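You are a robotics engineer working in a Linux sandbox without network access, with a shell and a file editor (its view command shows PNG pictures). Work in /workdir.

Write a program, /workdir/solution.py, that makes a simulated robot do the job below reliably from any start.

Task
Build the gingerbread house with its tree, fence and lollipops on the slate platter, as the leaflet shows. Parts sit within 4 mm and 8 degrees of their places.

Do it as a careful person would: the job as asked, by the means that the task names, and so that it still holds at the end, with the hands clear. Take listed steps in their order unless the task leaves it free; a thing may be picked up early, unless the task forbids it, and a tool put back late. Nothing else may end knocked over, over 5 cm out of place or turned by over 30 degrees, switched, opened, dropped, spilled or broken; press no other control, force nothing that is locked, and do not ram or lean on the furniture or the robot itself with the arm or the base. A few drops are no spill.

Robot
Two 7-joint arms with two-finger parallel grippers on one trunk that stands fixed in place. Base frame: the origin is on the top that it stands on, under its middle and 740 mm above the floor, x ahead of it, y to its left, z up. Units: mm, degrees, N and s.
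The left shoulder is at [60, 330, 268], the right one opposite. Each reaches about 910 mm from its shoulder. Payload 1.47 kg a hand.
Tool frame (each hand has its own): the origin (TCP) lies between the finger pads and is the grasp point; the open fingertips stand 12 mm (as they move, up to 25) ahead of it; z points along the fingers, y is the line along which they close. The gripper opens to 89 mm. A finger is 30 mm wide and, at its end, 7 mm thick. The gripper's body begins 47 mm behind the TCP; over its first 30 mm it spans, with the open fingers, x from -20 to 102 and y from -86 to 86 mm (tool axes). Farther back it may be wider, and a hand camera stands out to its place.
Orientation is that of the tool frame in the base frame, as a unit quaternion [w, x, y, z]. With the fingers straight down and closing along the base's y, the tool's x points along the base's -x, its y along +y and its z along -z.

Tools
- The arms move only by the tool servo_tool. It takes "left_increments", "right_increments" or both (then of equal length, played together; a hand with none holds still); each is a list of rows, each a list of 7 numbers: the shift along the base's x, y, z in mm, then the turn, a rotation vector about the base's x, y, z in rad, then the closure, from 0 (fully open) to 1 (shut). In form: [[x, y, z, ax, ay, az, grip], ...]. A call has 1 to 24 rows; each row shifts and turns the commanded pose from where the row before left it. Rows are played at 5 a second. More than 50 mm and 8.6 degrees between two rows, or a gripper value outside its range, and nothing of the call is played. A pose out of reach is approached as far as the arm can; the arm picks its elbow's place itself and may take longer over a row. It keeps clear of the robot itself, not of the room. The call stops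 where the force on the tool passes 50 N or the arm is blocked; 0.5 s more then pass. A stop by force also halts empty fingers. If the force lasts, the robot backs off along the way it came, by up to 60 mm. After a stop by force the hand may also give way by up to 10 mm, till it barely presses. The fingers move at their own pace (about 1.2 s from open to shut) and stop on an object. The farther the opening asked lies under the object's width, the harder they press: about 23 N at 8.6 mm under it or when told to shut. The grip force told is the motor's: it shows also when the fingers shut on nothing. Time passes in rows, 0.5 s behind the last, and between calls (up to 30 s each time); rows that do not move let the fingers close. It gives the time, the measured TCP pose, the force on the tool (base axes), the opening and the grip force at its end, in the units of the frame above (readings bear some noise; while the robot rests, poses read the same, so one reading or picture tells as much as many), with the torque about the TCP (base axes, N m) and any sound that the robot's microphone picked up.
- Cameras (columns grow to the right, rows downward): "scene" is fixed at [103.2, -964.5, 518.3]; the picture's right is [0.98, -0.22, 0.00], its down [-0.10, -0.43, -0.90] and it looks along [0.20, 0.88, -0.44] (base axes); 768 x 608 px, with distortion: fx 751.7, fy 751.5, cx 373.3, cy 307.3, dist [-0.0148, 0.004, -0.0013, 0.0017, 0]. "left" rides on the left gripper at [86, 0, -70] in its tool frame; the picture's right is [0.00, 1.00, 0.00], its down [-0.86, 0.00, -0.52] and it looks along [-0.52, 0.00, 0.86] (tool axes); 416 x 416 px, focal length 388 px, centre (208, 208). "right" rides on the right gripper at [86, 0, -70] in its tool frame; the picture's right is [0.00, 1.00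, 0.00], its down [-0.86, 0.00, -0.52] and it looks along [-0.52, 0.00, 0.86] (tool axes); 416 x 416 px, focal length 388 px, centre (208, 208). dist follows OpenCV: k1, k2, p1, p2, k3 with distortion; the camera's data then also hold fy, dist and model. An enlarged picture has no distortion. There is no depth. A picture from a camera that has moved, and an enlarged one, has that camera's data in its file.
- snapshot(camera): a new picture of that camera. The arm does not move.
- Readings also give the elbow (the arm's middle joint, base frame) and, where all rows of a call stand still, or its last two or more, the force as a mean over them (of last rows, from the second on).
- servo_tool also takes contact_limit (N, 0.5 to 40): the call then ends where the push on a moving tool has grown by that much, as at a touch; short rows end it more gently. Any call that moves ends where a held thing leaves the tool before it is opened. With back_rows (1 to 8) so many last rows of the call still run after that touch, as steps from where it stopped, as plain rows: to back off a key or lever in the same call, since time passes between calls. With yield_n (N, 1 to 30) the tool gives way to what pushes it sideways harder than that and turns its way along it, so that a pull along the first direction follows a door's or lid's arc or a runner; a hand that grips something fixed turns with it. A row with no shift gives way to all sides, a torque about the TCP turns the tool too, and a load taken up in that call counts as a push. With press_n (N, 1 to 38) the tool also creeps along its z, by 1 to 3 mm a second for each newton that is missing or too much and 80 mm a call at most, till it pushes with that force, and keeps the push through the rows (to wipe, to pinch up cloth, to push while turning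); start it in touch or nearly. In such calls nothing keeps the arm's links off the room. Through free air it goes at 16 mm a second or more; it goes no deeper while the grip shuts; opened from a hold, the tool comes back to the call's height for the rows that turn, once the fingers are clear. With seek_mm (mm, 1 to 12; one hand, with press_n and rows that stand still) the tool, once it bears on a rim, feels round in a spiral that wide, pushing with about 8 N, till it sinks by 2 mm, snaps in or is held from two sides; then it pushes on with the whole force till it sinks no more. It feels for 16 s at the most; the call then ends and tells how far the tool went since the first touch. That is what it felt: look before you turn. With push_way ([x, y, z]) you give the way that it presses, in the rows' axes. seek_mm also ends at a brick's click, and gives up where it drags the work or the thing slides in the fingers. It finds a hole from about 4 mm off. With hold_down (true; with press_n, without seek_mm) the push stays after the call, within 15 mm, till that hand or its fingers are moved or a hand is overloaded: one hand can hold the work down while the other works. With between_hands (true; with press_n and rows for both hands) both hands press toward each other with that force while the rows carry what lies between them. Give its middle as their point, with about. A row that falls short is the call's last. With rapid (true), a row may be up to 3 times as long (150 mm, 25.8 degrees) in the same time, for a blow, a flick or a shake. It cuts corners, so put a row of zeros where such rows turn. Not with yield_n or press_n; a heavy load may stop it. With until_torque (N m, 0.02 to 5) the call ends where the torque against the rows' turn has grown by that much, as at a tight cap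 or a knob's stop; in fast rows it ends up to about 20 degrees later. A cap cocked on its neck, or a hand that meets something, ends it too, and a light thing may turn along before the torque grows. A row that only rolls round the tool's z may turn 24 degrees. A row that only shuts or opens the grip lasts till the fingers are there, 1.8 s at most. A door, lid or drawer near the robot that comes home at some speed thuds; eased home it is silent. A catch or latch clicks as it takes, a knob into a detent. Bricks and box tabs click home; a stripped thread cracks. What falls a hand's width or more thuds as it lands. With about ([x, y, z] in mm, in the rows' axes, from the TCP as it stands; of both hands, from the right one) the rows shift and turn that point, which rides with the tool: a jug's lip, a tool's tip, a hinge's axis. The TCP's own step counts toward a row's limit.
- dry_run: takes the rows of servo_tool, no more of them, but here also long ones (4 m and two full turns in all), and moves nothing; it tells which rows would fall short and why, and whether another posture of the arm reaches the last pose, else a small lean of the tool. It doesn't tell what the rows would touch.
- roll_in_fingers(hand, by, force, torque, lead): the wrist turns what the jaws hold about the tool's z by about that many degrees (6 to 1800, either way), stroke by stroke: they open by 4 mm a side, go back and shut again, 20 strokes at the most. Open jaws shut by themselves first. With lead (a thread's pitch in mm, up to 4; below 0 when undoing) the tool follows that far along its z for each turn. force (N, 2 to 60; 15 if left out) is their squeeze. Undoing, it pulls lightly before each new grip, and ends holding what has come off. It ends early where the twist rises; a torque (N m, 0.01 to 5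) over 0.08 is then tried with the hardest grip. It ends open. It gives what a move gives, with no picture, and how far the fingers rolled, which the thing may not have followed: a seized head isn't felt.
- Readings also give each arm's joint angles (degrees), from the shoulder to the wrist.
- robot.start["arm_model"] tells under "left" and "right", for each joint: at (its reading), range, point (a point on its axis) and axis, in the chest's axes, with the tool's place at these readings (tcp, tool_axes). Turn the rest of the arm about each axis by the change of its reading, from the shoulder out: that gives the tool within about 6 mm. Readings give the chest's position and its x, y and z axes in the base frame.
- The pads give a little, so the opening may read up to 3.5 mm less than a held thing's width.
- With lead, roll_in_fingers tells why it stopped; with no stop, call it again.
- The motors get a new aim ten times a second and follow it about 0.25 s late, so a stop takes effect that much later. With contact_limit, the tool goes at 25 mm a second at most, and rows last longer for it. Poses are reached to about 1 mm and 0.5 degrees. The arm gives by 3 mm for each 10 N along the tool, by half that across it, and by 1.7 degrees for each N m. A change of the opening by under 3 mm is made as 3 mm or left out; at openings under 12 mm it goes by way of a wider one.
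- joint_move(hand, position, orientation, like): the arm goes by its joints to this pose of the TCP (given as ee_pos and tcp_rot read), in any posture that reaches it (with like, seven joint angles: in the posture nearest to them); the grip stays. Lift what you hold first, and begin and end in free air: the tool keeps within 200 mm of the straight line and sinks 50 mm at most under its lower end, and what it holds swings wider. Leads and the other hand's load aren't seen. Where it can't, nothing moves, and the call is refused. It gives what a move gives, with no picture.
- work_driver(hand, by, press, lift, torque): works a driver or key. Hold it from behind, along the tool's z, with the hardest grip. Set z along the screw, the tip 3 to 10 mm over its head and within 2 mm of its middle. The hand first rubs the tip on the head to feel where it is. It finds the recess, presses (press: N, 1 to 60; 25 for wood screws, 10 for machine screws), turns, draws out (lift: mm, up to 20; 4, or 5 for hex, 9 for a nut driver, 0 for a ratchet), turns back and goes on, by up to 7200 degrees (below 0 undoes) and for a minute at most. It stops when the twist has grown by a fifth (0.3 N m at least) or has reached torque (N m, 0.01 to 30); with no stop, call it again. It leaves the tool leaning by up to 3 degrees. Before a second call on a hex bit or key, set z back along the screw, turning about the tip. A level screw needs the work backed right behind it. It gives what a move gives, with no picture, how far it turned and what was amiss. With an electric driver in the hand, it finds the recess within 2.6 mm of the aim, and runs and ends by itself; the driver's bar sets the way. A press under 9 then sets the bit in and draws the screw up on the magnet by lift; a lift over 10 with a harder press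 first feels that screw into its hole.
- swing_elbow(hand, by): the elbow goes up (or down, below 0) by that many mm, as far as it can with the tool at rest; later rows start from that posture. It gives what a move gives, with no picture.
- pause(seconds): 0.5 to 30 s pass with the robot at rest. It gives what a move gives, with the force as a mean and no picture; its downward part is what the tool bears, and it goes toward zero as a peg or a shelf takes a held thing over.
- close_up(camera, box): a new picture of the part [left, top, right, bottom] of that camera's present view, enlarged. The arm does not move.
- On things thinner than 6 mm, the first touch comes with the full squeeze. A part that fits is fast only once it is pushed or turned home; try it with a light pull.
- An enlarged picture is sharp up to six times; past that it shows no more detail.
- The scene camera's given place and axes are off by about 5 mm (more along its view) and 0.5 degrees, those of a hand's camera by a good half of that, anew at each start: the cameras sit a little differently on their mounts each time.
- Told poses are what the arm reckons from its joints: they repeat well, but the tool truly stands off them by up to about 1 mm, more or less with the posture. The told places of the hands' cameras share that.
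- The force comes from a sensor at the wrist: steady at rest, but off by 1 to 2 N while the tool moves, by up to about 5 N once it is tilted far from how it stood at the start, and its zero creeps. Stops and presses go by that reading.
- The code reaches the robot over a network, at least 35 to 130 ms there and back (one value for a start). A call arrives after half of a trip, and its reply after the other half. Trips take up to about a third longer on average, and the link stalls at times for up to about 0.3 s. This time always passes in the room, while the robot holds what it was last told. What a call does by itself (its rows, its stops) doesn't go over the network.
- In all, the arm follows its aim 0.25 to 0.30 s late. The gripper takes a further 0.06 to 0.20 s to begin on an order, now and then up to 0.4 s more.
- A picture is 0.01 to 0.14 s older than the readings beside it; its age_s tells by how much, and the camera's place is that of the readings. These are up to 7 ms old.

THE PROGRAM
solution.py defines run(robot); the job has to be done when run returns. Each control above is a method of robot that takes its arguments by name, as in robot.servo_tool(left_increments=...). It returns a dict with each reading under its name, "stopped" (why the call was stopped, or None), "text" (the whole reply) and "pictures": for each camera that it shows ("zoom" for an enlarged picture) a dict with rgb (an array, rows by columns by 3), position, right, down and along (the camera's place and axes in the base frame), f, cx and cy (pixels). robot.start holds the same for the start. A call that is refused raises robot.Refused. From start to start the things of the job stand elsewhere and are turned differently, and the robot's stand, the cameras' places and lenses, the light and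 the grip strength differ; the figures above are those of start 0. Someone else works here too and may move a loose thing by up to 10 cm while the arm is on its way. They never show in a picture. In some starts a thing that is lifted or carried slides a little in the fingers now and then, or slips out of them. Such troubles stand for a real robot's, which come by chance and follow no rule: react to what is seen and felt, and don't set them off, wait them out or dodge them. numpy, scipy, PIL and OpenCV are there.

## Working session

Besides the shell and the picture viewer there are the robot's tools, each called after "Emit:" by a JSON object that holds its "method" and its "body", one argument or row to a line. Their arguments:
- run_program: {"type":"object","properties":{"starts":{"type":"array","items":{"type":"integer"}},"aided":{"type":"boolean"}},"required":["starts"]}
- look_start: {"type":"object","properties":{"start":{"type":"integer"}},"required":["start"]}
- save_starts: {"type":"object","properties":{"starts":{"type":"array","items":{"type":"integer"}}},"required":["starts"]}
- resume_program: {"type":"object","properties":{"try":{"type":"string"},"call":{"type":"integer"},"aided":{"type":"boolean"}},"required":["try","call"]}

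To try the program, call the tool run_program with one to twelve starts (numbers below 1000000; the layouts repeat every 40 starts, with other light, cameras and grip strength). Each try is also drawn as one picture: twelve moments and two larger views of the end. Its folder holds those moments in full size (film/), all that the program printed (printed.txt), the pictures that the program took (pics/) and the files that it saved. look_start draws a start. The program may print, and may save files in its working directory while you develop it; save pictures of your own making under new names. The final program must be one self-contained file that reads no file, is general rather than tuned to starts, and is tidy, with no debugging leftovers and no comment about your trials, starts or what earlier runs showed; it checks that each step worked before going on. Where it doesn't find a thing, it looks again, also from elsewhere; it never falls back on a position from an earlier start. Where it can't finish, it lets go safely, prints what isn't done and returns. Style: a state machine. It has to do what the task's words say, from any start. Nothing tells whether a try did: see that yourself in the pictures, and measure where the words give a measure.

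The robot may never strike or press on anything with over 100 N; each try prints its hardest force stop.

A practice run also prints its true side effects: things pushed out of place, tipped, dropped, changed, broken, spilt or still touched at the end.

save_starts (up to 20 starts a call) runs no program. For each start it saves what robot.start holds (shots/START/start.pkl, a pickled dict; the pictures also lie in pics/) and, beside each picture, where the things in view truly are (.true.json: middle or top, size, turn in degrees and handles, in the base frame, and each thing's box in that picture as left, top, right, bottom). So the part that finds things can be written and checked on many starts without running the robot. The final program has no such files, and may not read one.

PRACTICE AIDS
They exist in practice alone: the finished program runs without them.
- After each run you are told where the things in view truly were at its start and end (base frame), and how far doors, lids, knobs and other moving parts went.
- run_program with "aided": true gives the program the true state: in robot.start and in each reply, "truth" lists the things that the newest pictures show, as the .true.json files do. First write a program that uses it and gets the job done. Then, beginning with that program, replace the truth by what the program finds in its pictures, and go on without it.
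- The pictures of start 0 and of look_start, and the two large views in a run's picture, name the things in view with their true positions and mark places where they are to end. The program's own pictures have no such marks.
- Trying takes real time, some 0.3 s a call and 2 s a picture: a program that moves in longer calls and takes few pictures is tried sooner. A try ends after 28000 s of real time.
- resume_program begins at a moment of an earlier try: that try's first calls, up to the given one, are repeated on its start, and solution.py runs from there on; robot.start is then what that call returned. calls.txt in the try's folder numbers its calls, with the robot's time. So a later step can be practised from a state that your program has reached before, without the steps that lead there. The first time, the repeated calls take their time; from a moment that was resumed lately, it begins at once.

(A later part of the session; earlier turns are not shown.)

```bash
cd /workdir/dev; cat src/04_scene.py; cat x/dev.py; cat ed.py
```

```text
# ----------------------------------------------------------------------------- the room


class Thing:
    """Something on the table, with the pose it was last seen at. It moves with its base, if it has one."""

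    def __init__(self, kind, pose, base=None, model=None):
        self.kind, self.model, self.base = kind, model or MODELS[kind], base
        self.pose = pose
        self.step = None    # the step that it serves, once it is in its place
        self.fumbles = 0    # how often a hand went for it in vain where it is now
        self.upset = base is None    # whether it may be the other way up than it is thought to be

    @property
    def pose(self):
        return self.offset if self.base is None else self.base.pose @ self.offset

    @pose.setter
    def pose(self, pose):
        self.offset = pose if self.base is None else inverse(self.base.pose) @ pose

    def ride(self, base):
        pose, self.base = self.pose, base
        self.pose = pose

    @property
    def middle(self):
        return apply(self.pose, (self.model.low + self.model.high) / 2)

    def distance(self, points):
        """Signed distance of points from the thing; from far away, that from its bounds."""
        p = apply(inverse(self.pose), points)
        d = np.linalg.norm(np.maximum(np.maximum(self.model.low - p, p - self.model.high), 0), axis=-1)
        near = d < 90
        if near.any():
            d[near] = self.model.distance(p[near])
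        return d


def covered(part, things):
    """Whether a part that is in its place rests on this one."""
    points = apply(part.pose, np.vstack(list(part.model.edges.values()))[:, :3])
    path = np.vstack([points + height * Z for height in (4, 7, 12)])
    return any(thing.distance(path).min() < -1.5 for thing in things if thing.step and thing is not part)


def fingers(tool, opening):
    return [Thing("finger", tool @ turn(Z, a) @ shift(0, opening / 2, tip_reach(opening))) for a in (0, 180)]


ROOM = {"x": (-150, 700), "y": (-800, 510), "z": (0, 900)}
TRAVEL_MARGIN = 20.0
JOINT_LEVERS = np.array([1, 1, 0.8, 0.8, 0.5, 0.5, 0.2])


def room_gap(spheres, things):
    """For each sphere, the gap to the table, the room's bounds and the things."""
    low, high = np.array(list(ROOM.values()), float).T
    centres = spheres[..., :3]
    d = np.minimum(centres - low, high - centres).min(-1)
    for thing in things:
        d = np.minimum(d, thing.distance(centres))
    return d - spheres[..., 3]


def hand_slack(tool, opening, things):
    """How much room the hand has beyond what it needs: little at the fingers, more behind."""
    d = room_gap(place_spheres(tool, hand_spheres(opening)), things)
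    return d[:FINGER_SPHERES].min() - 0.3, d[FINGER_SPHERES:].min() - 4


def arm_gap(arm, postures, load, things, others):
    """At each posture, how much room the links have, and the arm beyond what the robot keeps from itself."""
    body, hand = arm.spheres(postures, load)
    links = room_gap(body[:, 2:], things).min(1) - 10
    root = np.concatenate([np.tile(arm.column, (len(postures), 1, 1)), body[:, :4]], axis=1)
    own = np.minimum(sphere_gap(hand, root) - 26, sphere_gap(body[:, 10:], root) - 31)
    other = np.minimum(sphere_gap(hand, others) - 45, sphere_gap(body, others) - 45)
    return np.min([links, own, other], axis=0)


def plan_reach(arm, tools, opening, things, others):
    """The cost and first posture of a straight run through tool poses, or None."""
    stops = [tools[0]]
    for a, b in zip(tools, tools[1:]):
        count = int(np.ceil(max(gap(a, b)[0] / 25, gap(a, b)[1] / 10, 1)))
        stops += [blend(a, b, (i + 1) / count) for i in range(count)]
    fingers = body = 20.0
    for tool in stops[::-1]:
        slack = hand_slack(tool, opening, things)
        fingers, body = min(fingers, slack[0]), min(body, slack[1])
        if min(fingers, body) < 0:
            return None
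    load = hand_spheres(opening)
    options = arm.postures(tools[-1])
    options = options[np.argsort(arm.awkwardness(options))]
    options = options[arm.awkwardness(options) < 9][::4][:40]
    if not len(options):
        return None
    room = arm_gap(arm, options, load, things, others)
    costs = np.where(room < 0, np.inf, arm.reluctance(options) + 2 * np.maximum(1 - room / 20, 0))
    if not np.isfinite(costs.min()):
        return None
    chain = [options[np.argmin(costs)]]
    for tool in stops[-2::-1]:
        chain.append(arm.follow(chain[-1], tool))
        if chain[-1] is None:
            return None
    chain = np.array(chain)
    if arm_gap(arm, chain, load, things, others).min() < 0:
        return None
    return max(costs.min(), arm.reluctance(chain).max()) + 1.5 * (1 - body / 20), chain[-1]


def plan_route(arm, goal, things, others, detour=0):
    """Postures that lead clear of everything from where the arm is to the goal, or None.

    Each detour above 1 gives another, roundabout route.
    """
    start, load = arm.joints, arm.load()

    def gaps(postures):
        """The room from the things, from the robot itself and from the floor that the hand is to stay over."""
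        hand = arm.spheres(postures, load)[1]
        rooms = [room_gap(hand, things).min(1), arm_gap(arm, postures, load, things, others) + 15,
                 TRAVEL_MARGIN + 0.3 * (lowest(hand) - arm.floor)]
        return np.column_stack(rooms), hand[:, 0, :3]

    end_gaps, ends = gaps(np.array([start, goal]))

    def advance(a, b):
        """The postures from a toward b that are clear. The margins may shrink toward the route's ends, to what there is."""
        postures = np.linspace(a, b, int(np.abs(b - a).max() / 2.5) + 2)
        for first in range(0, len(postures), 12):
            least, tips = gaps(postures[first:first + 12])
            allowed = end_gaps - 2 + 0.12 * np.linalg.norm(tips[:, None] - ends, axis=-1)[..., None]
            blocked = (least < np.minimum(allowed.min(1), TRAVEL_MARGIN)).any(1)
            if blocked.any():
                return postures[:first + np.argmax(blocked)]
        return postures

    def clear(a, b):
        return np.allclose([a, *advance(a, b)][-1], b)

    def grow(tree, aim):
        """Leads the nearest branch of a tree toward an aim, and tells the branch."""
        branch = tree[np.argmin(np.linalg.norm((np.array([b[-1] for b in tree]) - aim) * JOINT_LEVERS, axis=1))]
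        postures = advance(branch[-1], aim)
        arrived = np.allclose(postures[-1:], aim) and len(postures) > 0
        if arrived or len(postures) > 3:
            branch = branch + [postures[-1 if arrived else -2]]
            tree.append(branch)
        return branch

    def shortened(route):
        if detour > 1:
            return route[1:]
        kept, i = [], 0
        while i < len(route) - 1:
            i = next(j for j in range(len(route) - 1, i, -1) if j == i + 1 or clear(route[i], route[j]))
            kept.append(route[i])
        return kept

    if end_gaps[1, :2].min() < 0:
        return None
    if detour < 2 and clear(start, goal):
        return [goal]
    tools = [arm.tool_at(q) for q in (start, goal)]
    for height in min(tool[2, 3] for tool in tools) + np.array([25, 50, 75, 100, 135, 180, 240] * (detour < 2)):
        vias = [arm.follow(q, moved(tool, max(height - tool[2, 3], 0) * Z)) for q, tool in zip((start, goal), tools)]
        if all(q is not None for q in vias) and clear(*vias) and clear(start, vias[0]) and clear(vias[1], goal):
            return shortened([start, *vias, goal])
    random = np.random.default_rng([detour, len(arm.shunned)])
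    trees = [[[start]], [[goal]]]
    for number, boldness in enumerate(np.linspace(1, 2, 900)):
        aim = start + (goal - start) * random.uniform() + boldness * random.normal(size=7) * (30, 20, 10, 25, 20, 25, 25)
        aim = np.clip(aim - (0, 12, 0, 0, 0, -10, 0), arm.limits[:, 0] + 10, arm.limits[:, 1] - 10)
        aim[3] = max(aim[3], 45)
        way = 1 if number % 2 else -1
        first = grow(trees[::way][0], aim)
        second = grow(trees[::way][1], first[-1])
        if np.allclose(first[-1], second[-1]):
            return shortened((first + second[-2::-1])[::way])
    return None


def plan_high_routes(arm, goal, things, others):
    """Yields the tool poses along routes by the joints."""
    for route in filter(None, (plan_route(arm, goal, things, others, detour) for detour in range(3))):
        yield [arm.tool_at(q) for a, b in zip([arm.joints, *route], route)
               for q in np.linspace(a, b, int(np.abs(b - a).max() / 6) + 2)[1:]]


def plan_low_routes(arm, goal, things, others):
    """Yields clear routes (tool poses) to a posture's tool pose; the lower one keeps the held part, the sooner."""
    load, start, end = arm.load(), arm.tool, arm.tool_at(goal)
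    across = np.cross(Z, unit((end - start)[:3, 3] * (X + Y)))
    routes = []
    for bulge, (first, last) in itertools.product((0, -45, 45, -100, 100), ((0, 1), (0.5, 1), (0, 0.5))):
        count = int(max((gap(start, end)[0] + abs(bulge)) / 18, np.abs(goal - arm.joints).max() / (last - first) / 9)) + 3
        shares = np.linspace(0, 1, count)[:, None]
        turned = np.clip((shares - first) / (last - first), 0, 1)
        tools = arm.links(arm.joints + turned * (goal - arm.joints))[6] @ arm.rest
        tools[:, :3, 3] = (start[:3, 3] + shares * (end - start)[:3, 3] + bulge * np.sin(np.pi * shares) * across) * (X + Y)
        spheres = np.array([place_spheres(tool, load) for tool in tools])
        heights = np.maximum(TRAVEL_MARGIN - lowest(spheres), arm.floor - lowest(spheres[:, FINGER_SPHERES + 8:HAND_SPHERES]))
        blocked = np.arange(count)
        while len(blocked) and heights.max() < 300:
            lack = TRAVEL_MARGIN - 1 - room_gap(spheres[blocked] + heights[blocked, None, None] * (0, 0, 1, 0), things).min(1)
            blocked = blocked[lack > 0]
            heights[blocked] += np.maximum(lack[lack > 0], 5)
        if not len(blocked):
            tools[:, 2, 3] = np.max([heights[np.clip(np.arange(count) + i, 0, count - 1)] for i in (-1, 0, 1)], axis=0)
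            falls = tools[:, 2, 3] + lowest(spheres[:, HAND_SPHERES:])
            routes.append((falls.mean() + 0.7 * count, [*tools[1:], end]))
    for _, tools in sorted(routes, key=lambda route: route[0]):
        chain = list(itertools.accumulate(tools, lambda q, tool: q if q is None else arm.follow(q, tool), initial=arm.joints))
        if chain[-1] is not None and arm_gap(arm, np.array(chain[1:]), load, things, others).min() > 0:
            yield tools
import pickle, time, sys
class Rec:
    def __init__(s,robot): s._r=robot; s.start=robot.start; s.Refused=robot.Refused; s.calls=[]; s.last=None; s.time=0
    def __getattr__(s,n):
        f=getattr(s._r,n)
        def g(**a):
            try: r=f(**a)
            except s.Refused as e: s.calls.append((n,a,str(e))); note('REFUSED',n,str(e)[:150]); raise
            s.calls.append((n,a,{k:v for k,v in r.items() if k not in('pictures','truth')})); s.last=r; s.time=r.get('time',s.time)
            if r.get('stopped') and 'contact_limit' not in a: note('STOPPED',n,r['stopped'][:150])
            return r
        return g
LOG=[]; FITS=[]; NOTES=[]; B=None
def note(*a): NOTES.append('%4d %4.0f '%(len(B.rig.robot.calls),B.rig.robot.time)+' '.join(str(x) for x in a))
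_print=print
def print(*a,**k): note('PRINT',*a); _print(*a,**k)
np.set_printoptions(precision=1,suppress=True,linewidth=200)
def clutter_points(T):
    if not T.clutter: return None
    f=T.clutter[0].model.solids[0].footprint
    return np.insert(f.low+f.cell*np.argwhere(f.field<0)[:,::-1],2,0,axis=1)
def clutter_from(pts):
    if pts is None: return []
    m=np.zeros((123,67),np.uint8); c=np.round((pts[:,:2]-(90,-640))/8).astype(int); m[c[:,1],c[:,0]]=1
    _,pa=cv2.connectedComponents(m); m[np.bincount(pa.ravel())[pa]>500]=0
    return [Thing('clutter',np.eye(4),model=Model(Clutter(Footprint(m,np.array([90,-640]),8))))]
_picture=Table.picture
def picture(s,arm,*a,**k):
    v=_picture(s,arm,*a,**k); r=s.rig.robot.last; A=s.rig.arms
    v.i=len(LOG)
    LOG.append(dict(name=B.state+' '+(B.step.name if B.step else ''),side=arm.side,picture=next(iter(r['pictures'].values())),truth=r.get('truth'),call=len(s.rig.robot.calls),
        tools={k:a.tool for k,a in A.items()},joints={k:a.joints for k,a in A.items()},openings={k:a.opening for k,a in A.items()},corr={k:a.correction for k,a in A.items()},cast={k:a.cast for k,a in A.items()},
        clutter=clutter_points(s),things=[(t.kind,t.pose.copy(),t.step and t.step.name) for t in s.things],held={k:(None if a.held is None else s.things.index(a.held),a.grip) for k,a in A.items()}))
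    return v
Table.picture=picture
_fit=Fit.__init__
def fit_init(s,views,doubts,things,*a,**k):
    before=[t.pose for t in doubts]; _fit(s,views,doubts,things,*a,**k)
    fn=sys._getframe(1).f_code.co_name
    if fn in('settle','best_fit','find_fallen'): s.before=before; return
    logfit(s,before)
def logfit(s,before,tag=''):
    views,doubts=s.views,s.doubts
    FITS.append(dict(state=B.state,views=[v.i for v in views],poses=[v.pose for v in views],things=[(t.kind,t.pose.copy()) for t in s.things],n=len(doubts),before=before,match=list(s.match.values())))
    out=[]
    for t,b in zip(doubts,before):
        ax=doubts[t].axes
        out.append('%s m%.2f/%d %s %s'%(t.kind[:7],s.match[t],s.seen[t],(t.middle-Thing(t.kind,b).middle)@ax,np.degrees(rotation_vector(b,t.pose))@ax) if t.kind!='platter' else 'P m%.2f/%d %s'%(s.match[t],s.seen[t],(t.pose-b)[:2,3]))
    note('   fit#%d'%(len(FITS)-1),[v.i for v in views][-4:],' | '.join(out),tag)
Fit.__init__=fit_init
_bf=best_fit
def best_fit(views,doubts,things,part,guesses):
    before=[t.pose for t in doubts]; f=_bf(views,doubts,things,part,guesses)
    if B.state not in('search','inspect','survey') or f.seen[part]>40 and (f.match[part]<0.5 or B.state=='inspect'): logfit(f,before,'misfit %.1f %.1f'%misfit(part,B.goal(part.step)) if part.step else '')
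    return f
_as=aim_stem
def aim_stem(views,l,ways,things,*a):
    b=l.pose[:3,2].copy(); r=_as(views,l,ways,things,*a)
    if len(ways)<900: note('   stem margin %.1f turned %.1f'%(r,angle_between(b,l.pose[:3,2])))
    return r
_ff=find_fallen
def find_fallen(views,kind,known,region):
    t0=time.process_time(); p=_ff(views,kind,known,region)
    FITS.append(dict(state='fallen',kind=kind,region=region,views=[v.i for v in views],poses=[v.pose for v in views],things=[(t.kind,t.pose.copy()) for t in ([p] if p else [])+known],n=int(p is not None)))
    note('   fallen#%d'%(len(FITS)-1),kind,p and (p.middle,p.pose[:3,1],p.pose[:3,2]),'cpu %.0f'%(time.process_time()-t0)); return p
def wrap(name):
    f=getattr(Builder,name)
    def g(s):
        s.state=name; t0=time.process_time(); plan=s.plan
        if name in('approach',): note('==',s.step.name,s.plan.arm.side,'cost %.1f'%s.plan.cost,'width %.0f'%s.plan.grasp.width,'HANDOVER' if s.plan.then else '' if s.plan.landing.ghost.base else 'RELAY')
        try: return f(s)
        except Trouble: raise
        except Exception:
            import traceback; note('BUG',traceback.format_exc()); _print('BUG'); raise
        finally:
            x=''
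            if s.plan and name in('pick','hand_over','insert'): a=s.plan.arm; x='open %.1f squeeze %.1f'%(a.opening,a.squeeze)
            if plan and name in('insert','check'): x+=' misfit %.1f %.1f'%misfit(plan.part,plan.landing.ghost.pose)
            if plan and name=='check' and plan.part.kind=='lollipop': x+=' TRUE tilt %s'%[t['tilt'] for t in LOG[-1]['truth'] or [] if 'lolli' in t['name']]
            dt=time.process_time()-t0
            if x or dt>8: note(name,x,'cpu %.0f'%dt)
    g.__name__=name
    setattr(Builder,name,g)
for n in [n for n,f in vars(Builder).items() if callable(f) and f.__code__.co_argcount==1 and n not in('run','measure','undone','review','plan_step','candidates','blocker','in_the_way')]: wrap(n)
_carry=Rig.carry; _move=Rig.move; DROPS=globals().get('DROPS',{})
def carry(s,arm,posture,things):
    t0=time.process_time(); s.route=None; s.carrying=True
    try: _carry(s,arm,posture,things)
    finally: s.carrying=False
    if s.route is None: note('   HIGH CARRY')
def move(s,arm,tools,*a,**k):
    if getattr(s,'carrying',0):
        s.route=tools; sp=arm.held.model.spheres()
        f=[lowest(place_spheres(t@arm.grip,sp)) for t in tools]
        share=DROPS.pop(B.step.name,None)
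        if share is not None:
            n=int(share*len(tools))+1; _move(s,arm,tools[:n],*a,**k); note('   INJECTED DROP at',arm.held.middle,'fall %.0f'%f[n-1]); s.jaws(arm,arm.opening+10)
        _move(s,arm,tools,*a,**k)
        note('   low carry n %d fall mean %.0f max %.0f astray %.0f'%(len(tools),np.mean(f),max(f),arm.astray(B.plan.place_posture)))
    else: _move(s,arm,tools,*a,**k)
Rig.carry=carry; Rig.move=move
def restore_builder(B,l):
    T=B.table; T.things=[Thing(k,p) for k,p,s in l['things']]; T.unseen=[]
    T.clutter=clutter_from(l.get('clutter'))
    for t,(k,p,s) in zip(T.things,l['things']):
        t.step=next((x for x in STEPS if x.name==s),None)
        if t.step: t.ride(T.platter)
        elif k in KIT:
            for rk in PACKING:
                if k in PACKING[rk] and T.of(rk) and np.linalg.norm((p-T.of(rk)[0].pose)[:2,3])<65 and p[2,2]>0.9 and abs(p[2,3]-8)<2: t.ride(T.of(rk)[0])
    for s,a in B.rig.arms.items():
        a.correction,a.calibrated=l['corr'][s],True; a.cast=l['cast'][s] if 'cast' in l else old_cast(B,s); a.closure=1-a.opening/89
        if l['held'][s][0] is not None:
            a.held,a.grip=T.things[l['held'][s][0]],l['held'][s][1]; a.held.ride(None); a.held.pose=a.tool@a.grip; a.closure=1-(a.opening-1.3)/89
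    for a in B.rig.arms.values(): a.floor=66
    B.step=next((x for x in STEPS if l['name'].endswith(x.name)),None)
def old_cast(B,side):
    vs=[View(l['picture'],B.rig.arms[side],B.rig.arms.values()) for l in B.D['log'][:6] if l['side']==side]
    return colour_cast(vs)
def truth(name):
    return [t for t in B.rig.robot.last.get('truth') or [] if name in t['name']]
def run(robot):
    global B
    global RESUME
    if 'RESUMES' in globals(): RESUME=RESUMES[min(RESUMES,key=lambda t:abs(t-robot.start['time']))]
    if 'RESUME' in globals():
        D=pickle.load(open('/workdir/runs/%s/log.pkl'%RESUME[0],'rb')); robot.start={**D['start'],**robot.start}
    robot=Rec(robot); B=Builder(robot); B.state=''
    if 'RESUME' in globals(): B.D=D; restore_builder(B,D['log'][RESUME[1]])
    try: experiment(B) if 'experiment' in globals() else B.run()
    finally:
        open('notes.txt','w').write('\n'.join(NOTES)+'\n')
        pickle.dump(dict(start=robot.start,log=LOG,fits=FITS,calls=robot.calls),open('log.pkl','wb'))
_review=Builder.review
def review(s):
    _review(s); tr=[l for l in LOG[-8:] if l['truth']]
    seen={}
    for l in tr:
        for t in l['truth']:
            if 'centre' in t and any(w in t['name'] for w in ('wall','gable','roof','stick','tree','fence','lolli')) and 'holder' not in t['name'] and 'rest' not in t['name']: seen[(t['name'],tuple(np.round(np.array(t['centre'])/3)))]=t
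    for t in seen.values():
        d=min([np.linalg.norm(p.middle-t['centre']) for p in s.table.things if p.kind in KIT and p.kind.split()[-1][:4] in t['name']] or [999])
        if d>(9 if 'roof' in t['name'] or 'lolli' in t['name'] else 4): note('   TRUTH off %.0f'%d,t['name'],t['centre'],'tilt',t.get('tilt'))
Builder.review=review
def sub(f,a,b):
    s=open(f).read(); assert s.count(a)==1,(f,a,s.count(a)); open(f,'w').write(s.replace(a,b))
def cut(f,a,b,new):
    s=open(f).read(); i=s.index(a); j=s.index(b,i) if b else len(s); open(f,'w').write(s[:i]+new+s[j:])
import glob
G,P,A,S,R,V,F,N,L,T,M=sorted(glob.glob('/workdir/dev/src/*.py')); DEV='/workdir/dev/x/dev.py'
```

```bash
cd /workdir/dev; cat src/11_machine.py
```

```text
# ----------------------------------------------------------------------------- the state machine

RIM_OFFSET = 2.2    # how far off its hole's axis a lollipop's ball is when the stem just leans on the rim
MIDWAY = (280, -20, 0)
MAX_SETBACKS = 14   # in one step
FAILURES = (Trouble, ValueError, IndexError)    # views that show too little can leave the numbers without a solution


class Builder:
    """Each state is a method that returns the next state, or None at the end. A Trouble leads to recover."""

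    def __init__(self, robot):
        self.rig = Rig(robot)
        self.table = Table(self.rig)
        self.step = self.plan = self.suspect = None
        self.watching, self.regrips = False, 0
        self.fumbled = []    # where parts lay when a hand went for them, since one was last carried off
        self.setbacks = collections.Counter()

    def run(self):
        state = self.survey
        while state is not None:
            try:
                state = state()
            except FAILURES as trouble:
                print(f"{self.step.name if self.step else 'looking'}: {trouble}")
                self.setbacks[self.step] += 1
                state = self.recover if self.setbacks[self.step] < MAX_SETBACKS + 4 else self.finish

    # ------------------------------------------------------------------------- states

    def survey(self):
        """Finds the platter, the racks and the loose parts."""
        table = self.table
        views = table.overview(self.setbacks[None])
        if not table.of("platter") and not table.seek(views, [platter_pattern()]):
            raise Trouble("the platter is not in sight")
        behind = table.platter.middle[:2] + [(80, -230), (280, 230)]
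        if table.unseen and table.seek(views, [leaflet_pattern()], behind):
            table.unseen = []
        if not all(arm.calibrated for arm in self.rig.arms.values()):
            table.calibrate(views)
        for kind in PACKING:
            if not table.of(kind) and not table.seek_rack(views, kind):
                raise Trouble(f"the {kind} is not in sight")
        table.seek_lying(views)
        table.clutter = [clutter(views, table.things)]
        if table.missing():
            table.hunt(1)
        for arm in self.rig.arms.values():
            arm.floor = Clutter.HEIGHT + 20
        return self.choose

    def choose(self):
        """Plans the first step that isn't done, or the putting aside of a part that hinders it."""
        rig, table, holder = self.rig, self.table, self.rig.holder
        if not self.undone():
            return self.inspect
        self.step, self.plan = self.undone()[0], None
        hopeful, blocker = self.setbacks[self.step] < MAX_SETBACKS, self.blocker()
        for part in table.parts():
            part.fumbles = sum(np.linalg.norm(part.middle - place) < 12 for place in self.fumbled)
        if holder:
            if hopeful and not blocker and holder.held.kind == self.step.kind:
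                self.plan = self.plan_step()
            self.plan = self.plan or self.plan_aside(holder.held, [present_grasp(holder)])
            if not self.plan:
                raise Trouble("there is no way to put the part down")
            return self.carry
        if not hopeful:
            return self.finish
        self.plan = self.plan_aside(blocker, loose_grasps(blocker)) if blocker else self.plan_step()
        return self.approach if self.plan else self.nudge

    def nudge(self):
        """Pushes a part that the fingers can't take to where they have more room."""
        rig, table, things = self.rig, self.table, self.table.obstacles()
        for part in [self.blocker()] if self.blocker() else self.candidates():
            self.suspect, plan = part.middle, plan_nudge(rig, part, things, table.inland, self.fumbled)
            self.fumbled.append(part.middle)
            if plan:
                arm, posture, start, end = plan
                rig.park(rig.other(arm), things)
                rig.jaws(arm, 0)
                rig.travel(arm, posture, things)
                if not rig.glide(arm, [start], 2, contact_limit=4):
                    rig.glide(arm, [end], 3, contact_limit=5)
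                rig.glide(arm, [moved(arm.tool, 4 * unit((start - end)[:3, 3])), moved(arm.tool, 2 * APPROACH * Z)], 12)
                table.things.remove(part)
                raise Trouble("the part had to be nudged")
        raise Trouble("no part is in sight and in reach")

    def approach(self):
        """Brings the hand over the part and makes sure of where that is."""
        rig, table, arm, part = self.rig, self.table, self.plan.arm, self.plan.part
        rig.park(rig.other(arm), table.obstacles())
        rig.jaws(arm, self.plan.grasp.opening)
        rig.travel(arm, self.plan.pick_posture, table.obstacles())
        seen = Thing(part.kind, part.pose)
        doubt = Doubt((3, 3, 0.4), (1, 1, 3))
        fit = Fit([table.picture(arm)], {seen: doubt}, [t for t in table.things if t is not part])
        if fit.match[seen] > 0.4:
            part.pose = seen.pose
        elif fit.seen[seen] > 30:
            raise Trouble("the part is not where it was")
        return self.pick

    def pick(self):
        self.fumbled.append(self.plan.part.middle)
        self.close_on(self.plan)
        self.plan.arm.hold(self.plan.part)
        return self.carry

    def carry(self):
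        rig, arm, things = self.rig, self.plan.arm, self.table.obstacles()
        self.lift(arm)
        rig.park(rig.other(arm), things)
        rig.carry(arm, self.plan.place_posture, things)
        self.watching, self.regrips, self.fumbled = False, 0, []
        if self.plan.then:
            return self.hand_over
        return self.align if self.plan.landing.ghost.base else self.set_down

    def hand_over(self):
        """The other hand takes the part, by a grasp with which it can be placed."""
        rig, table, part, giver, then = self.rig, self.table, self.plan.part, self.plan.arm, self.plan.then
        rig.jaws(then.arm, then.grasp.opening)
        rig.travel(then.arm, then.pick_posture, table.obstacles())
        if not fit_held([table.picture(giver), table.picture(then.arm)], giver, {}, table.things):
            raise Trouble("the part is not seen as expected")
        giver.hold(part)
        if hands_gap(present_grasp(giver), then.grasp)[0] < 4 or gap(then.arm.tool, part.pose @ then.grasp.tool)[1] > 25:
            raise Trouble("the part has turned in the fingers")
        self.close_on(then)
        giver.held = None
        then.arm.hold(part)
        self.plan = then
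        self.let_go(giver)
        return self.carry

    def set_down(self):
        """Lays the part on the table, to take it anew."""
        arm, landing = self.plan.arm, self.plan.landing
        self.rig.move(arm, [landing.above(landing.height + 8) @ inverse(arm.grip)], 8)
        self.rig.glide(arm, [landing.above(-1) @ inverse(arm.grip)], 1.5, contact_limit=4)
        self.let_go(arm)
        self.setbacks[self.step] += 1
        return self.choose

    def align(self):
        """Brings the part right over its place."""
        arm, part, landing = self.plan.arm, self.plan.part, self.plan.landing
        for attempt in range(5):
            self.measure(trust=3 * min(attempt, 1))
            distance, angle = gap(part.pose, landing.above(landing.height))
            if distance < 1.5 and angle < 1.5:
                part.upset = False
                return self.insert
            if angle > 18:
                raise Trouble("the part has turned in the fingers")
            self.rig.move(arm, [landing.above(landing.height) @ inverse(arm.grip)], 6)
        raise Trouble("the part does not line up with its place")

    def insert(self):
        """Lets the part down till it touches; a lollipop only till its stem is well in the hole."""
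        arm, part, landing = self.plan.arm, self.plan.part, self.plan.landing
        lollipop = part.kind == "lollipop"
        height = landing.height - 3
        for _ in range(3):
            tools = [landing.above(h) @ inverse(arm.grip) for h in (height, 1.5 if lollipop else -3)]
            self.rig.glide(arm, tools, 1.3, contact_limit=4)
            self.measure(trust=10)
            height = 1 - dot(part.middle - landing.ghost.middle, landing.way)
            part.pose = moved(part.pose, min(height - 1, 0) * landing.way)
            distance, angle = misfit(part, landing.ghost.pose)
            if distance < (5 if lollipop else 3) and angle < (11 if lollipop else 4):
                return self.prop if lollipop else self.release
            if angle > 15:
                break
            if part.kind == "roof":
                height = landing.height - 3
        raise Trouble("the part did not go home")

    def prop(self):
        """Rests a lollipop's stem against the rim of its hole: let go upright, it would topple and skid askew."""
        arm, part, goal = self.plan.arm, self.plan.part, self.plan.landing.ghost.pose
        side = unit(arm.tool[:3, 1] * (X + Y))
        side *= -1 if dot(side, (part.pose - goal)[:3, 3]) > 0 else 1
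        for offset in (0.7 * side + 0.3 * Z, RIM_OFFSET * side - 0.2 * Z):
            for _ in range(4):
                way = (moved(goal, offset) - part.pose)[:3, 3]
                if dot(way, side) < 0.4 and np.linalg.norm(np.cross(way, side)) < 0.9:
                    break
                self.rig.glide(arm, [moved(arm.tool, way)], 0.7)
        self.plan.grasp = Grasp(inverse(frame(arm.tool[:3, :3].T @ goal[:3, :3], arm.grip[:3, 3])), 2 * BALL_RADIUS, 0, 10)
        part.pose = goal
        return self.release

    def regrip(self):
        """Takes a lollipop that has skidded askew by its ball again, where it stands."""
        arm, part = self.plan.arm, self.plan.part
        part.pose = frame(self.plan.landing.ghost.pose[:3, :3], part.pose[:3, 3])
        self.rig.jaws(arm, self.plan.grasp.opening)
        self.close_on(self.plan)
        centred = dot(inverse(self.plan.grasp.tool)[:3, 3] - apply(inverse(arm.tool), part.pose[:3, 3]), Y)
        part.pose = moved(part.pose, centred * arm.tool[:3, 1])
        arm.hold(part)
        self.regrips += 1
        return self.prop

    def release(self):
        self.plan.part.ride(self.table.platter)
        self.let_go(self.plan.arm)
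        return self.check

    def check(self):
        """Makes sure that the part sits in its place; from more sides, where it seems not to."""
        table, arm, part = self.table, self.plan.arm, self.plan.part
        views = [table.picture(arm), table.picture(self.rig.other(arm), part.middle, 95)]
        for azimuth in (-60, 60, None):
            fit = table.refit(views, part, {table.platter: NUDGED})
            if fit.match[part] > GOOD_MATCH and in_place(part, self.goal(self.step), strict=True):
                part.step, self.plan = self.step, None
                for each in self.rig.arms.values():
                    each.shunned = []
                return self.choose
            askew = part.kind == "lollipop" and fit.match[part] > GOOD_MATCH and misfit(part, self.goal(self.step))[0] < 8
            if askew and len(views) == 2 and self.regrips < 5:
                return self.regrip
            if azimuth is not None:
                views += table.look(part.middle, 260, azimuth, 45)
        raise Trouble("the part does not sit right")

    def recover(self):
        """Gets the hands clear after a trouble."""
        rig, table, holder = self.rig, self.table, self.rig.holder
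        if self.plan:
            self.suspect = self.plan.part.middle
            self.plan.arm.shunned.append(self.plan.arm.joints)
        self.plan = None
        lost = holder.held if holder and holder.squeeze < SLACK_GRIP else None
        if lost:
            holder.held = None
        for arm in rig.arms.values():
            if arm.held is None and self.room(arm) < TRAVEL_MARGIN - 5:
                self.let_go(arm)
        if lost:
            table.things.remove(lost)
            rig.glide(holder, [moved(holder.tool, max(170 - holder.tool[2, 3], 0) * Z)], 12)
        elif holder:
            self.lift(holder)
        if self.step is None:
            return self.survey if self.setbacks[None] < MAX_SETBACKS else self.finish
        return self.search

    def search(self):
        """Looks again round the spot of the trouble, then all over the table for what is missing."""
        table = self.table
        for arm in self.rig.arms.values():
            if arm.held is None:
                self.rig.park(arm, table.obstacles())
        if self.suspect is not None:
            table.take_stock(self.suspect)
        if table.missing() and not self.rig.holder:
            table.hunt(self.setbacks[self.step] - 1)
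        self.review()
        return self.choose

    def inspect(self):
        """Looks over the finished work."""
        self.suspect = self.table.platter.middle
        self.table.take_stock(self.suspect, 300)
        self.review()
        if self.undone():
            self.step = self.undone()[0]
            raise Trouble("the part is no longer in its place")
        return self.finish

    def finish(self):
        """Puts down what is still held, takes the hands away and reports."""
        for arm in self.rig.arms.values():
            try:
                if arm.held is not None:
                    self.rig.glide(arm, [moved(arm.tool, -arm.tool[2, 3] * Z)], 4, contact_limit=3)
                    self.let_go(arm)
                self.rig.park(arm, self.table.obstacles())
            except FAILURES as trouble:
                print(f"leaving: {trouble}")
        print(f"Not done: {', '.join(step.name for step in self.undone())}." if self.undone() else "The house is built.")
        return None

    # ------------------------------------------------------------------------- what the states share

    def goal(self, step):
        return self.table.platter.pose @ step.pose

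    def undone(self):
        return [step for step in STEPS if all(thing.step is not step for thing in self.table.things)]

    def review(self):
        """Notes which parts are in their places, by where they were last seen. A near miss is first tried anew."""
        for part in self.table.parts():
            strict = part.step is None and part.kind != "lollipop" and self.setbacks[self.step] < 3
            part.step = next((s for s in STEPS if s.kind == part.kind and in_place(part, self.goal(s), strict)), None)
            if part.step:
                part.upset = False
                part.ride(self.table.platter)

    def in_the_way(self):
        """The loose parts that lie where the step's part has to pass; first those of other kinds."""
        ghost, found = Thing(self.step.kind, self.goal(self.step)), []
        descent = np.arange(0, self.step.height, 4)[:, None, None] * Z
        for part in self.table.parts():
            spheres = place_spheres(part.pose, part.model.spheres())
            if part.step is None and (ghost.distance(spheres[:, :3] - descent) < spheres[:, 3] + 1).any():
                found.append(part)
        return sorted(found, key=lambda part: part.kind == ghost.kind)

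    def candidates(self):
        """The loose parts that would do for the step; only the one that lies in the way, if there is one."""
        parts = [part for part in self.table.of(self.step.kind) if part.step is None and not covered(part, self.table.things)]
        return [part for part in self.in_the_way() if part in parts] or parts

    def blocker(self):
        """A part that has to be put aside before the step can be done, or None."""
        parts = self.in_the_way()
        usable = [part.kind for part in parts] == [self.step.kind] and not self.rig.holder
        return parts[0] if parts and not usable else None

    def plan_step(self):
        """A Transfer for the step: straight to the place, else by the other hand or by a spot on the table."""
        rig, table, step, things = self.rig, self.table, self.step, self.table.obstacles()
        landings = [Landing(step.kind, self.goal(step) @ likeness, step.height, table.platter)
                    for likeness in likenesses(step.kind)]
        if rig.holder:
            parts, usual, loose = [rig.holder.held], *[lambda _: [present_grasp(rig.holder)]] * 2
        else:
            parts, usual, loose = self.candidates(), grasps, loose_grasps
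        planners = [lambda part: plan_transfer(rig, part, usual(part), landings, things)]
        if "biscuit" in MODELS[step.kind].edges:
            if step.kind != "roof" and not rig.holder:
                planners.append(lambda part: plan_transfer(rig, part, face_grasps(part), landings, things))
            planners.append(lambda part: plan_handover(rig, part, loose(part), landings, things))
            if step.kind != "roof" and not rig.holder:
                planners.append(lambda part: self.plan_aside(part, edge_grasps(part)))
        if step.kind == "candy stick":
            planners.append(lambda part: plan_transfer(rig, part, loose(part), landings, things))
        if step.kind in ("roof", "candy stick", "lollipop"):
            spots = table.free_spots(table.platter.middle)
            planners.append(lambda part: plan_relay(rig, part, usual(part) + loose(part), spots, landings, things))
        for planner in planners:
            plans = list(filter(None, map(planner, parts)))
            if plans:
                return min(plans, key=lambda plan: plan.cost)
        return None

    def plan_aside(self, part, options):
        """A Transfer, with one of the grasps, to a bare spot that both arms reach."""
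        return plan_rest(self.rig, part, options, self.table.free_spots(MIDWAY), self.table.obstacles())

    def room(self, arm, offset=(0, 0, 0)):
        """The gap between the things and a hand with its load, were it shifted."""
        things = [thing for thing in self.table.things if thing is not arm.held]
        return room_gap(place_spheres(moved(arm.tool, offset), arm.load()), things).min()

    def lift(self, arm):
        """Raises a held part till it is clear of everything; aslant where something is in the way."""
        options = []
        for slant in (0, 1, 10):
            path = np.arange(0, 130, 10)[:, None] * unit(Z - slant * arm.tool[:3, 2])
            rooms = np.array([self.room(arm, offset) for offset in path])
            end = np.argmax(np.minimum(rooms, TRAVEL_MARGIN))
            options.append((rooms[:end + 1].min() + 0.1 * min(rooms[end], TRAVEL_MARGIN) - min(slant, 1.5) * 2, path[end]))
        offset = max(options, key=lambda option: option[0])[1]
        if offset.any() and self.rig.glide(arm, [moved(arm.tool, offset)], 12):
            raise Trouble("the part is caught")

    def close_on(self, plan):
        """Moves the open fingers round the part and shuts them gently."""
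        rig, arm, tool = self.rig, plan.arm, plan.part.pose @ plan.grasp.tool
        rig.move(arm, [tool @ shift(z=15 - APPROACH)])
        rig.glide(arm, [tool], 2.5, contact_limit=5)
        if gap(arm.tool, tool)[0] > 3:
            raise Trouble("the fingers did not get to the part")
        for bite in (plan.grasp.bite, plan.grasp.bite + 3):
            rig.jaws(arm, plan.grasp.width - bite)
            if arm.squeeze > 1.5 * SLACK_GRIP:
                return
        raise Trouble("the fingers closed on nothing")

    def let_go(self, arm):
        """Opens the fingers a little and draws them straight back."""
        arm.held = None
        self.rig.jaws(arm, max(arm.opening + 8, 14))
        if self.rig.glide(arm, [arm.tool @ shift(z=-APPROACH)], 12):
            raise Trouble("the hand is caught")

    def watch(self, avoid):
        """Takes the free hand's camera to where it sees the part and its place, not from the avoided eyes' side."""
        table, arm, part, landing = self.table, self.plan.arm, self.plan.part, self.plan.landing
        target = (part.middle + landing.ghost.middle) / 2
        traced = part.model.spheres()[:, :3]
        beads = apply(table.platter.pose, table.platter.model.spheres()[::2, :3]) + 4 * Z
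        rim = apply(landing.above(landing.height), traced)
        points = np.vstack([rim, apply(landing.above(4), traced[::2]), beads[np.linalg.norm(beads - target, axis=1) < 100]])
        alike = [thing for thing in table.parts() if all("biscuit" in t.model.edges for t in (thing, part))]
        options = []
        for azimuth, elevation, distance in itertools.product(range(-180, 180, 20), (20, 30, 45, 60), (240, 320)):
            tool = aiming(target, distance, azimuth, elevation)
            blending = strikes(rim, unit(rim - (tool @ CAMERA_MOUNT)[:3, 3]), 300, alike).mean()
            cost = 5 * (1 - abs(dot(heading(azimuth), arm.tool[:3, 1]))) + 6 * blending + abs(elevation - 30) / 40 + distance / 400
            cost += sum(5 * ramp(angle_between(heading(azimuth), (target - eye) * (X + Y)), 60, 20) for eye in avoid)
            options.append((cost, tool))
        sweep = landing.ghost.middle - part.middle
        self.watching = table.visit([self.rig.other(arm)], points, options, sweep) is not None

    def measure(self, trust=0.0):
        """Learns from both hands' cameras how the part sits in the fingers and where its place is."""
        table, arm, part = self.table, self.plan.arm, self.plan.part
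        target = (part.middle + self.plan.landing.ghost.middle) / 2
        views, believed, platter = [table.picture(arm)], part.pose, table.platter.pose
        for _ in range(3):
            if not self.watching or len(views) > 1:
                self.watch([view.pose[:3, 3] for view in views[1:]])
            if self.watching:
                views.append(table.picture(self.rig.other(arm), target, 70 if part.kind == "lollipop" else 95))
            if fit_held(views, arm, {table.platter: NUDGED}, table.things, trust):
                return arm.hold(part)
            part.pose, table.platter.pose = believed, platter
        raise Trouble("the part or the platter is not seen as expected")


def run(robot):
    Builder(robot).run()
```

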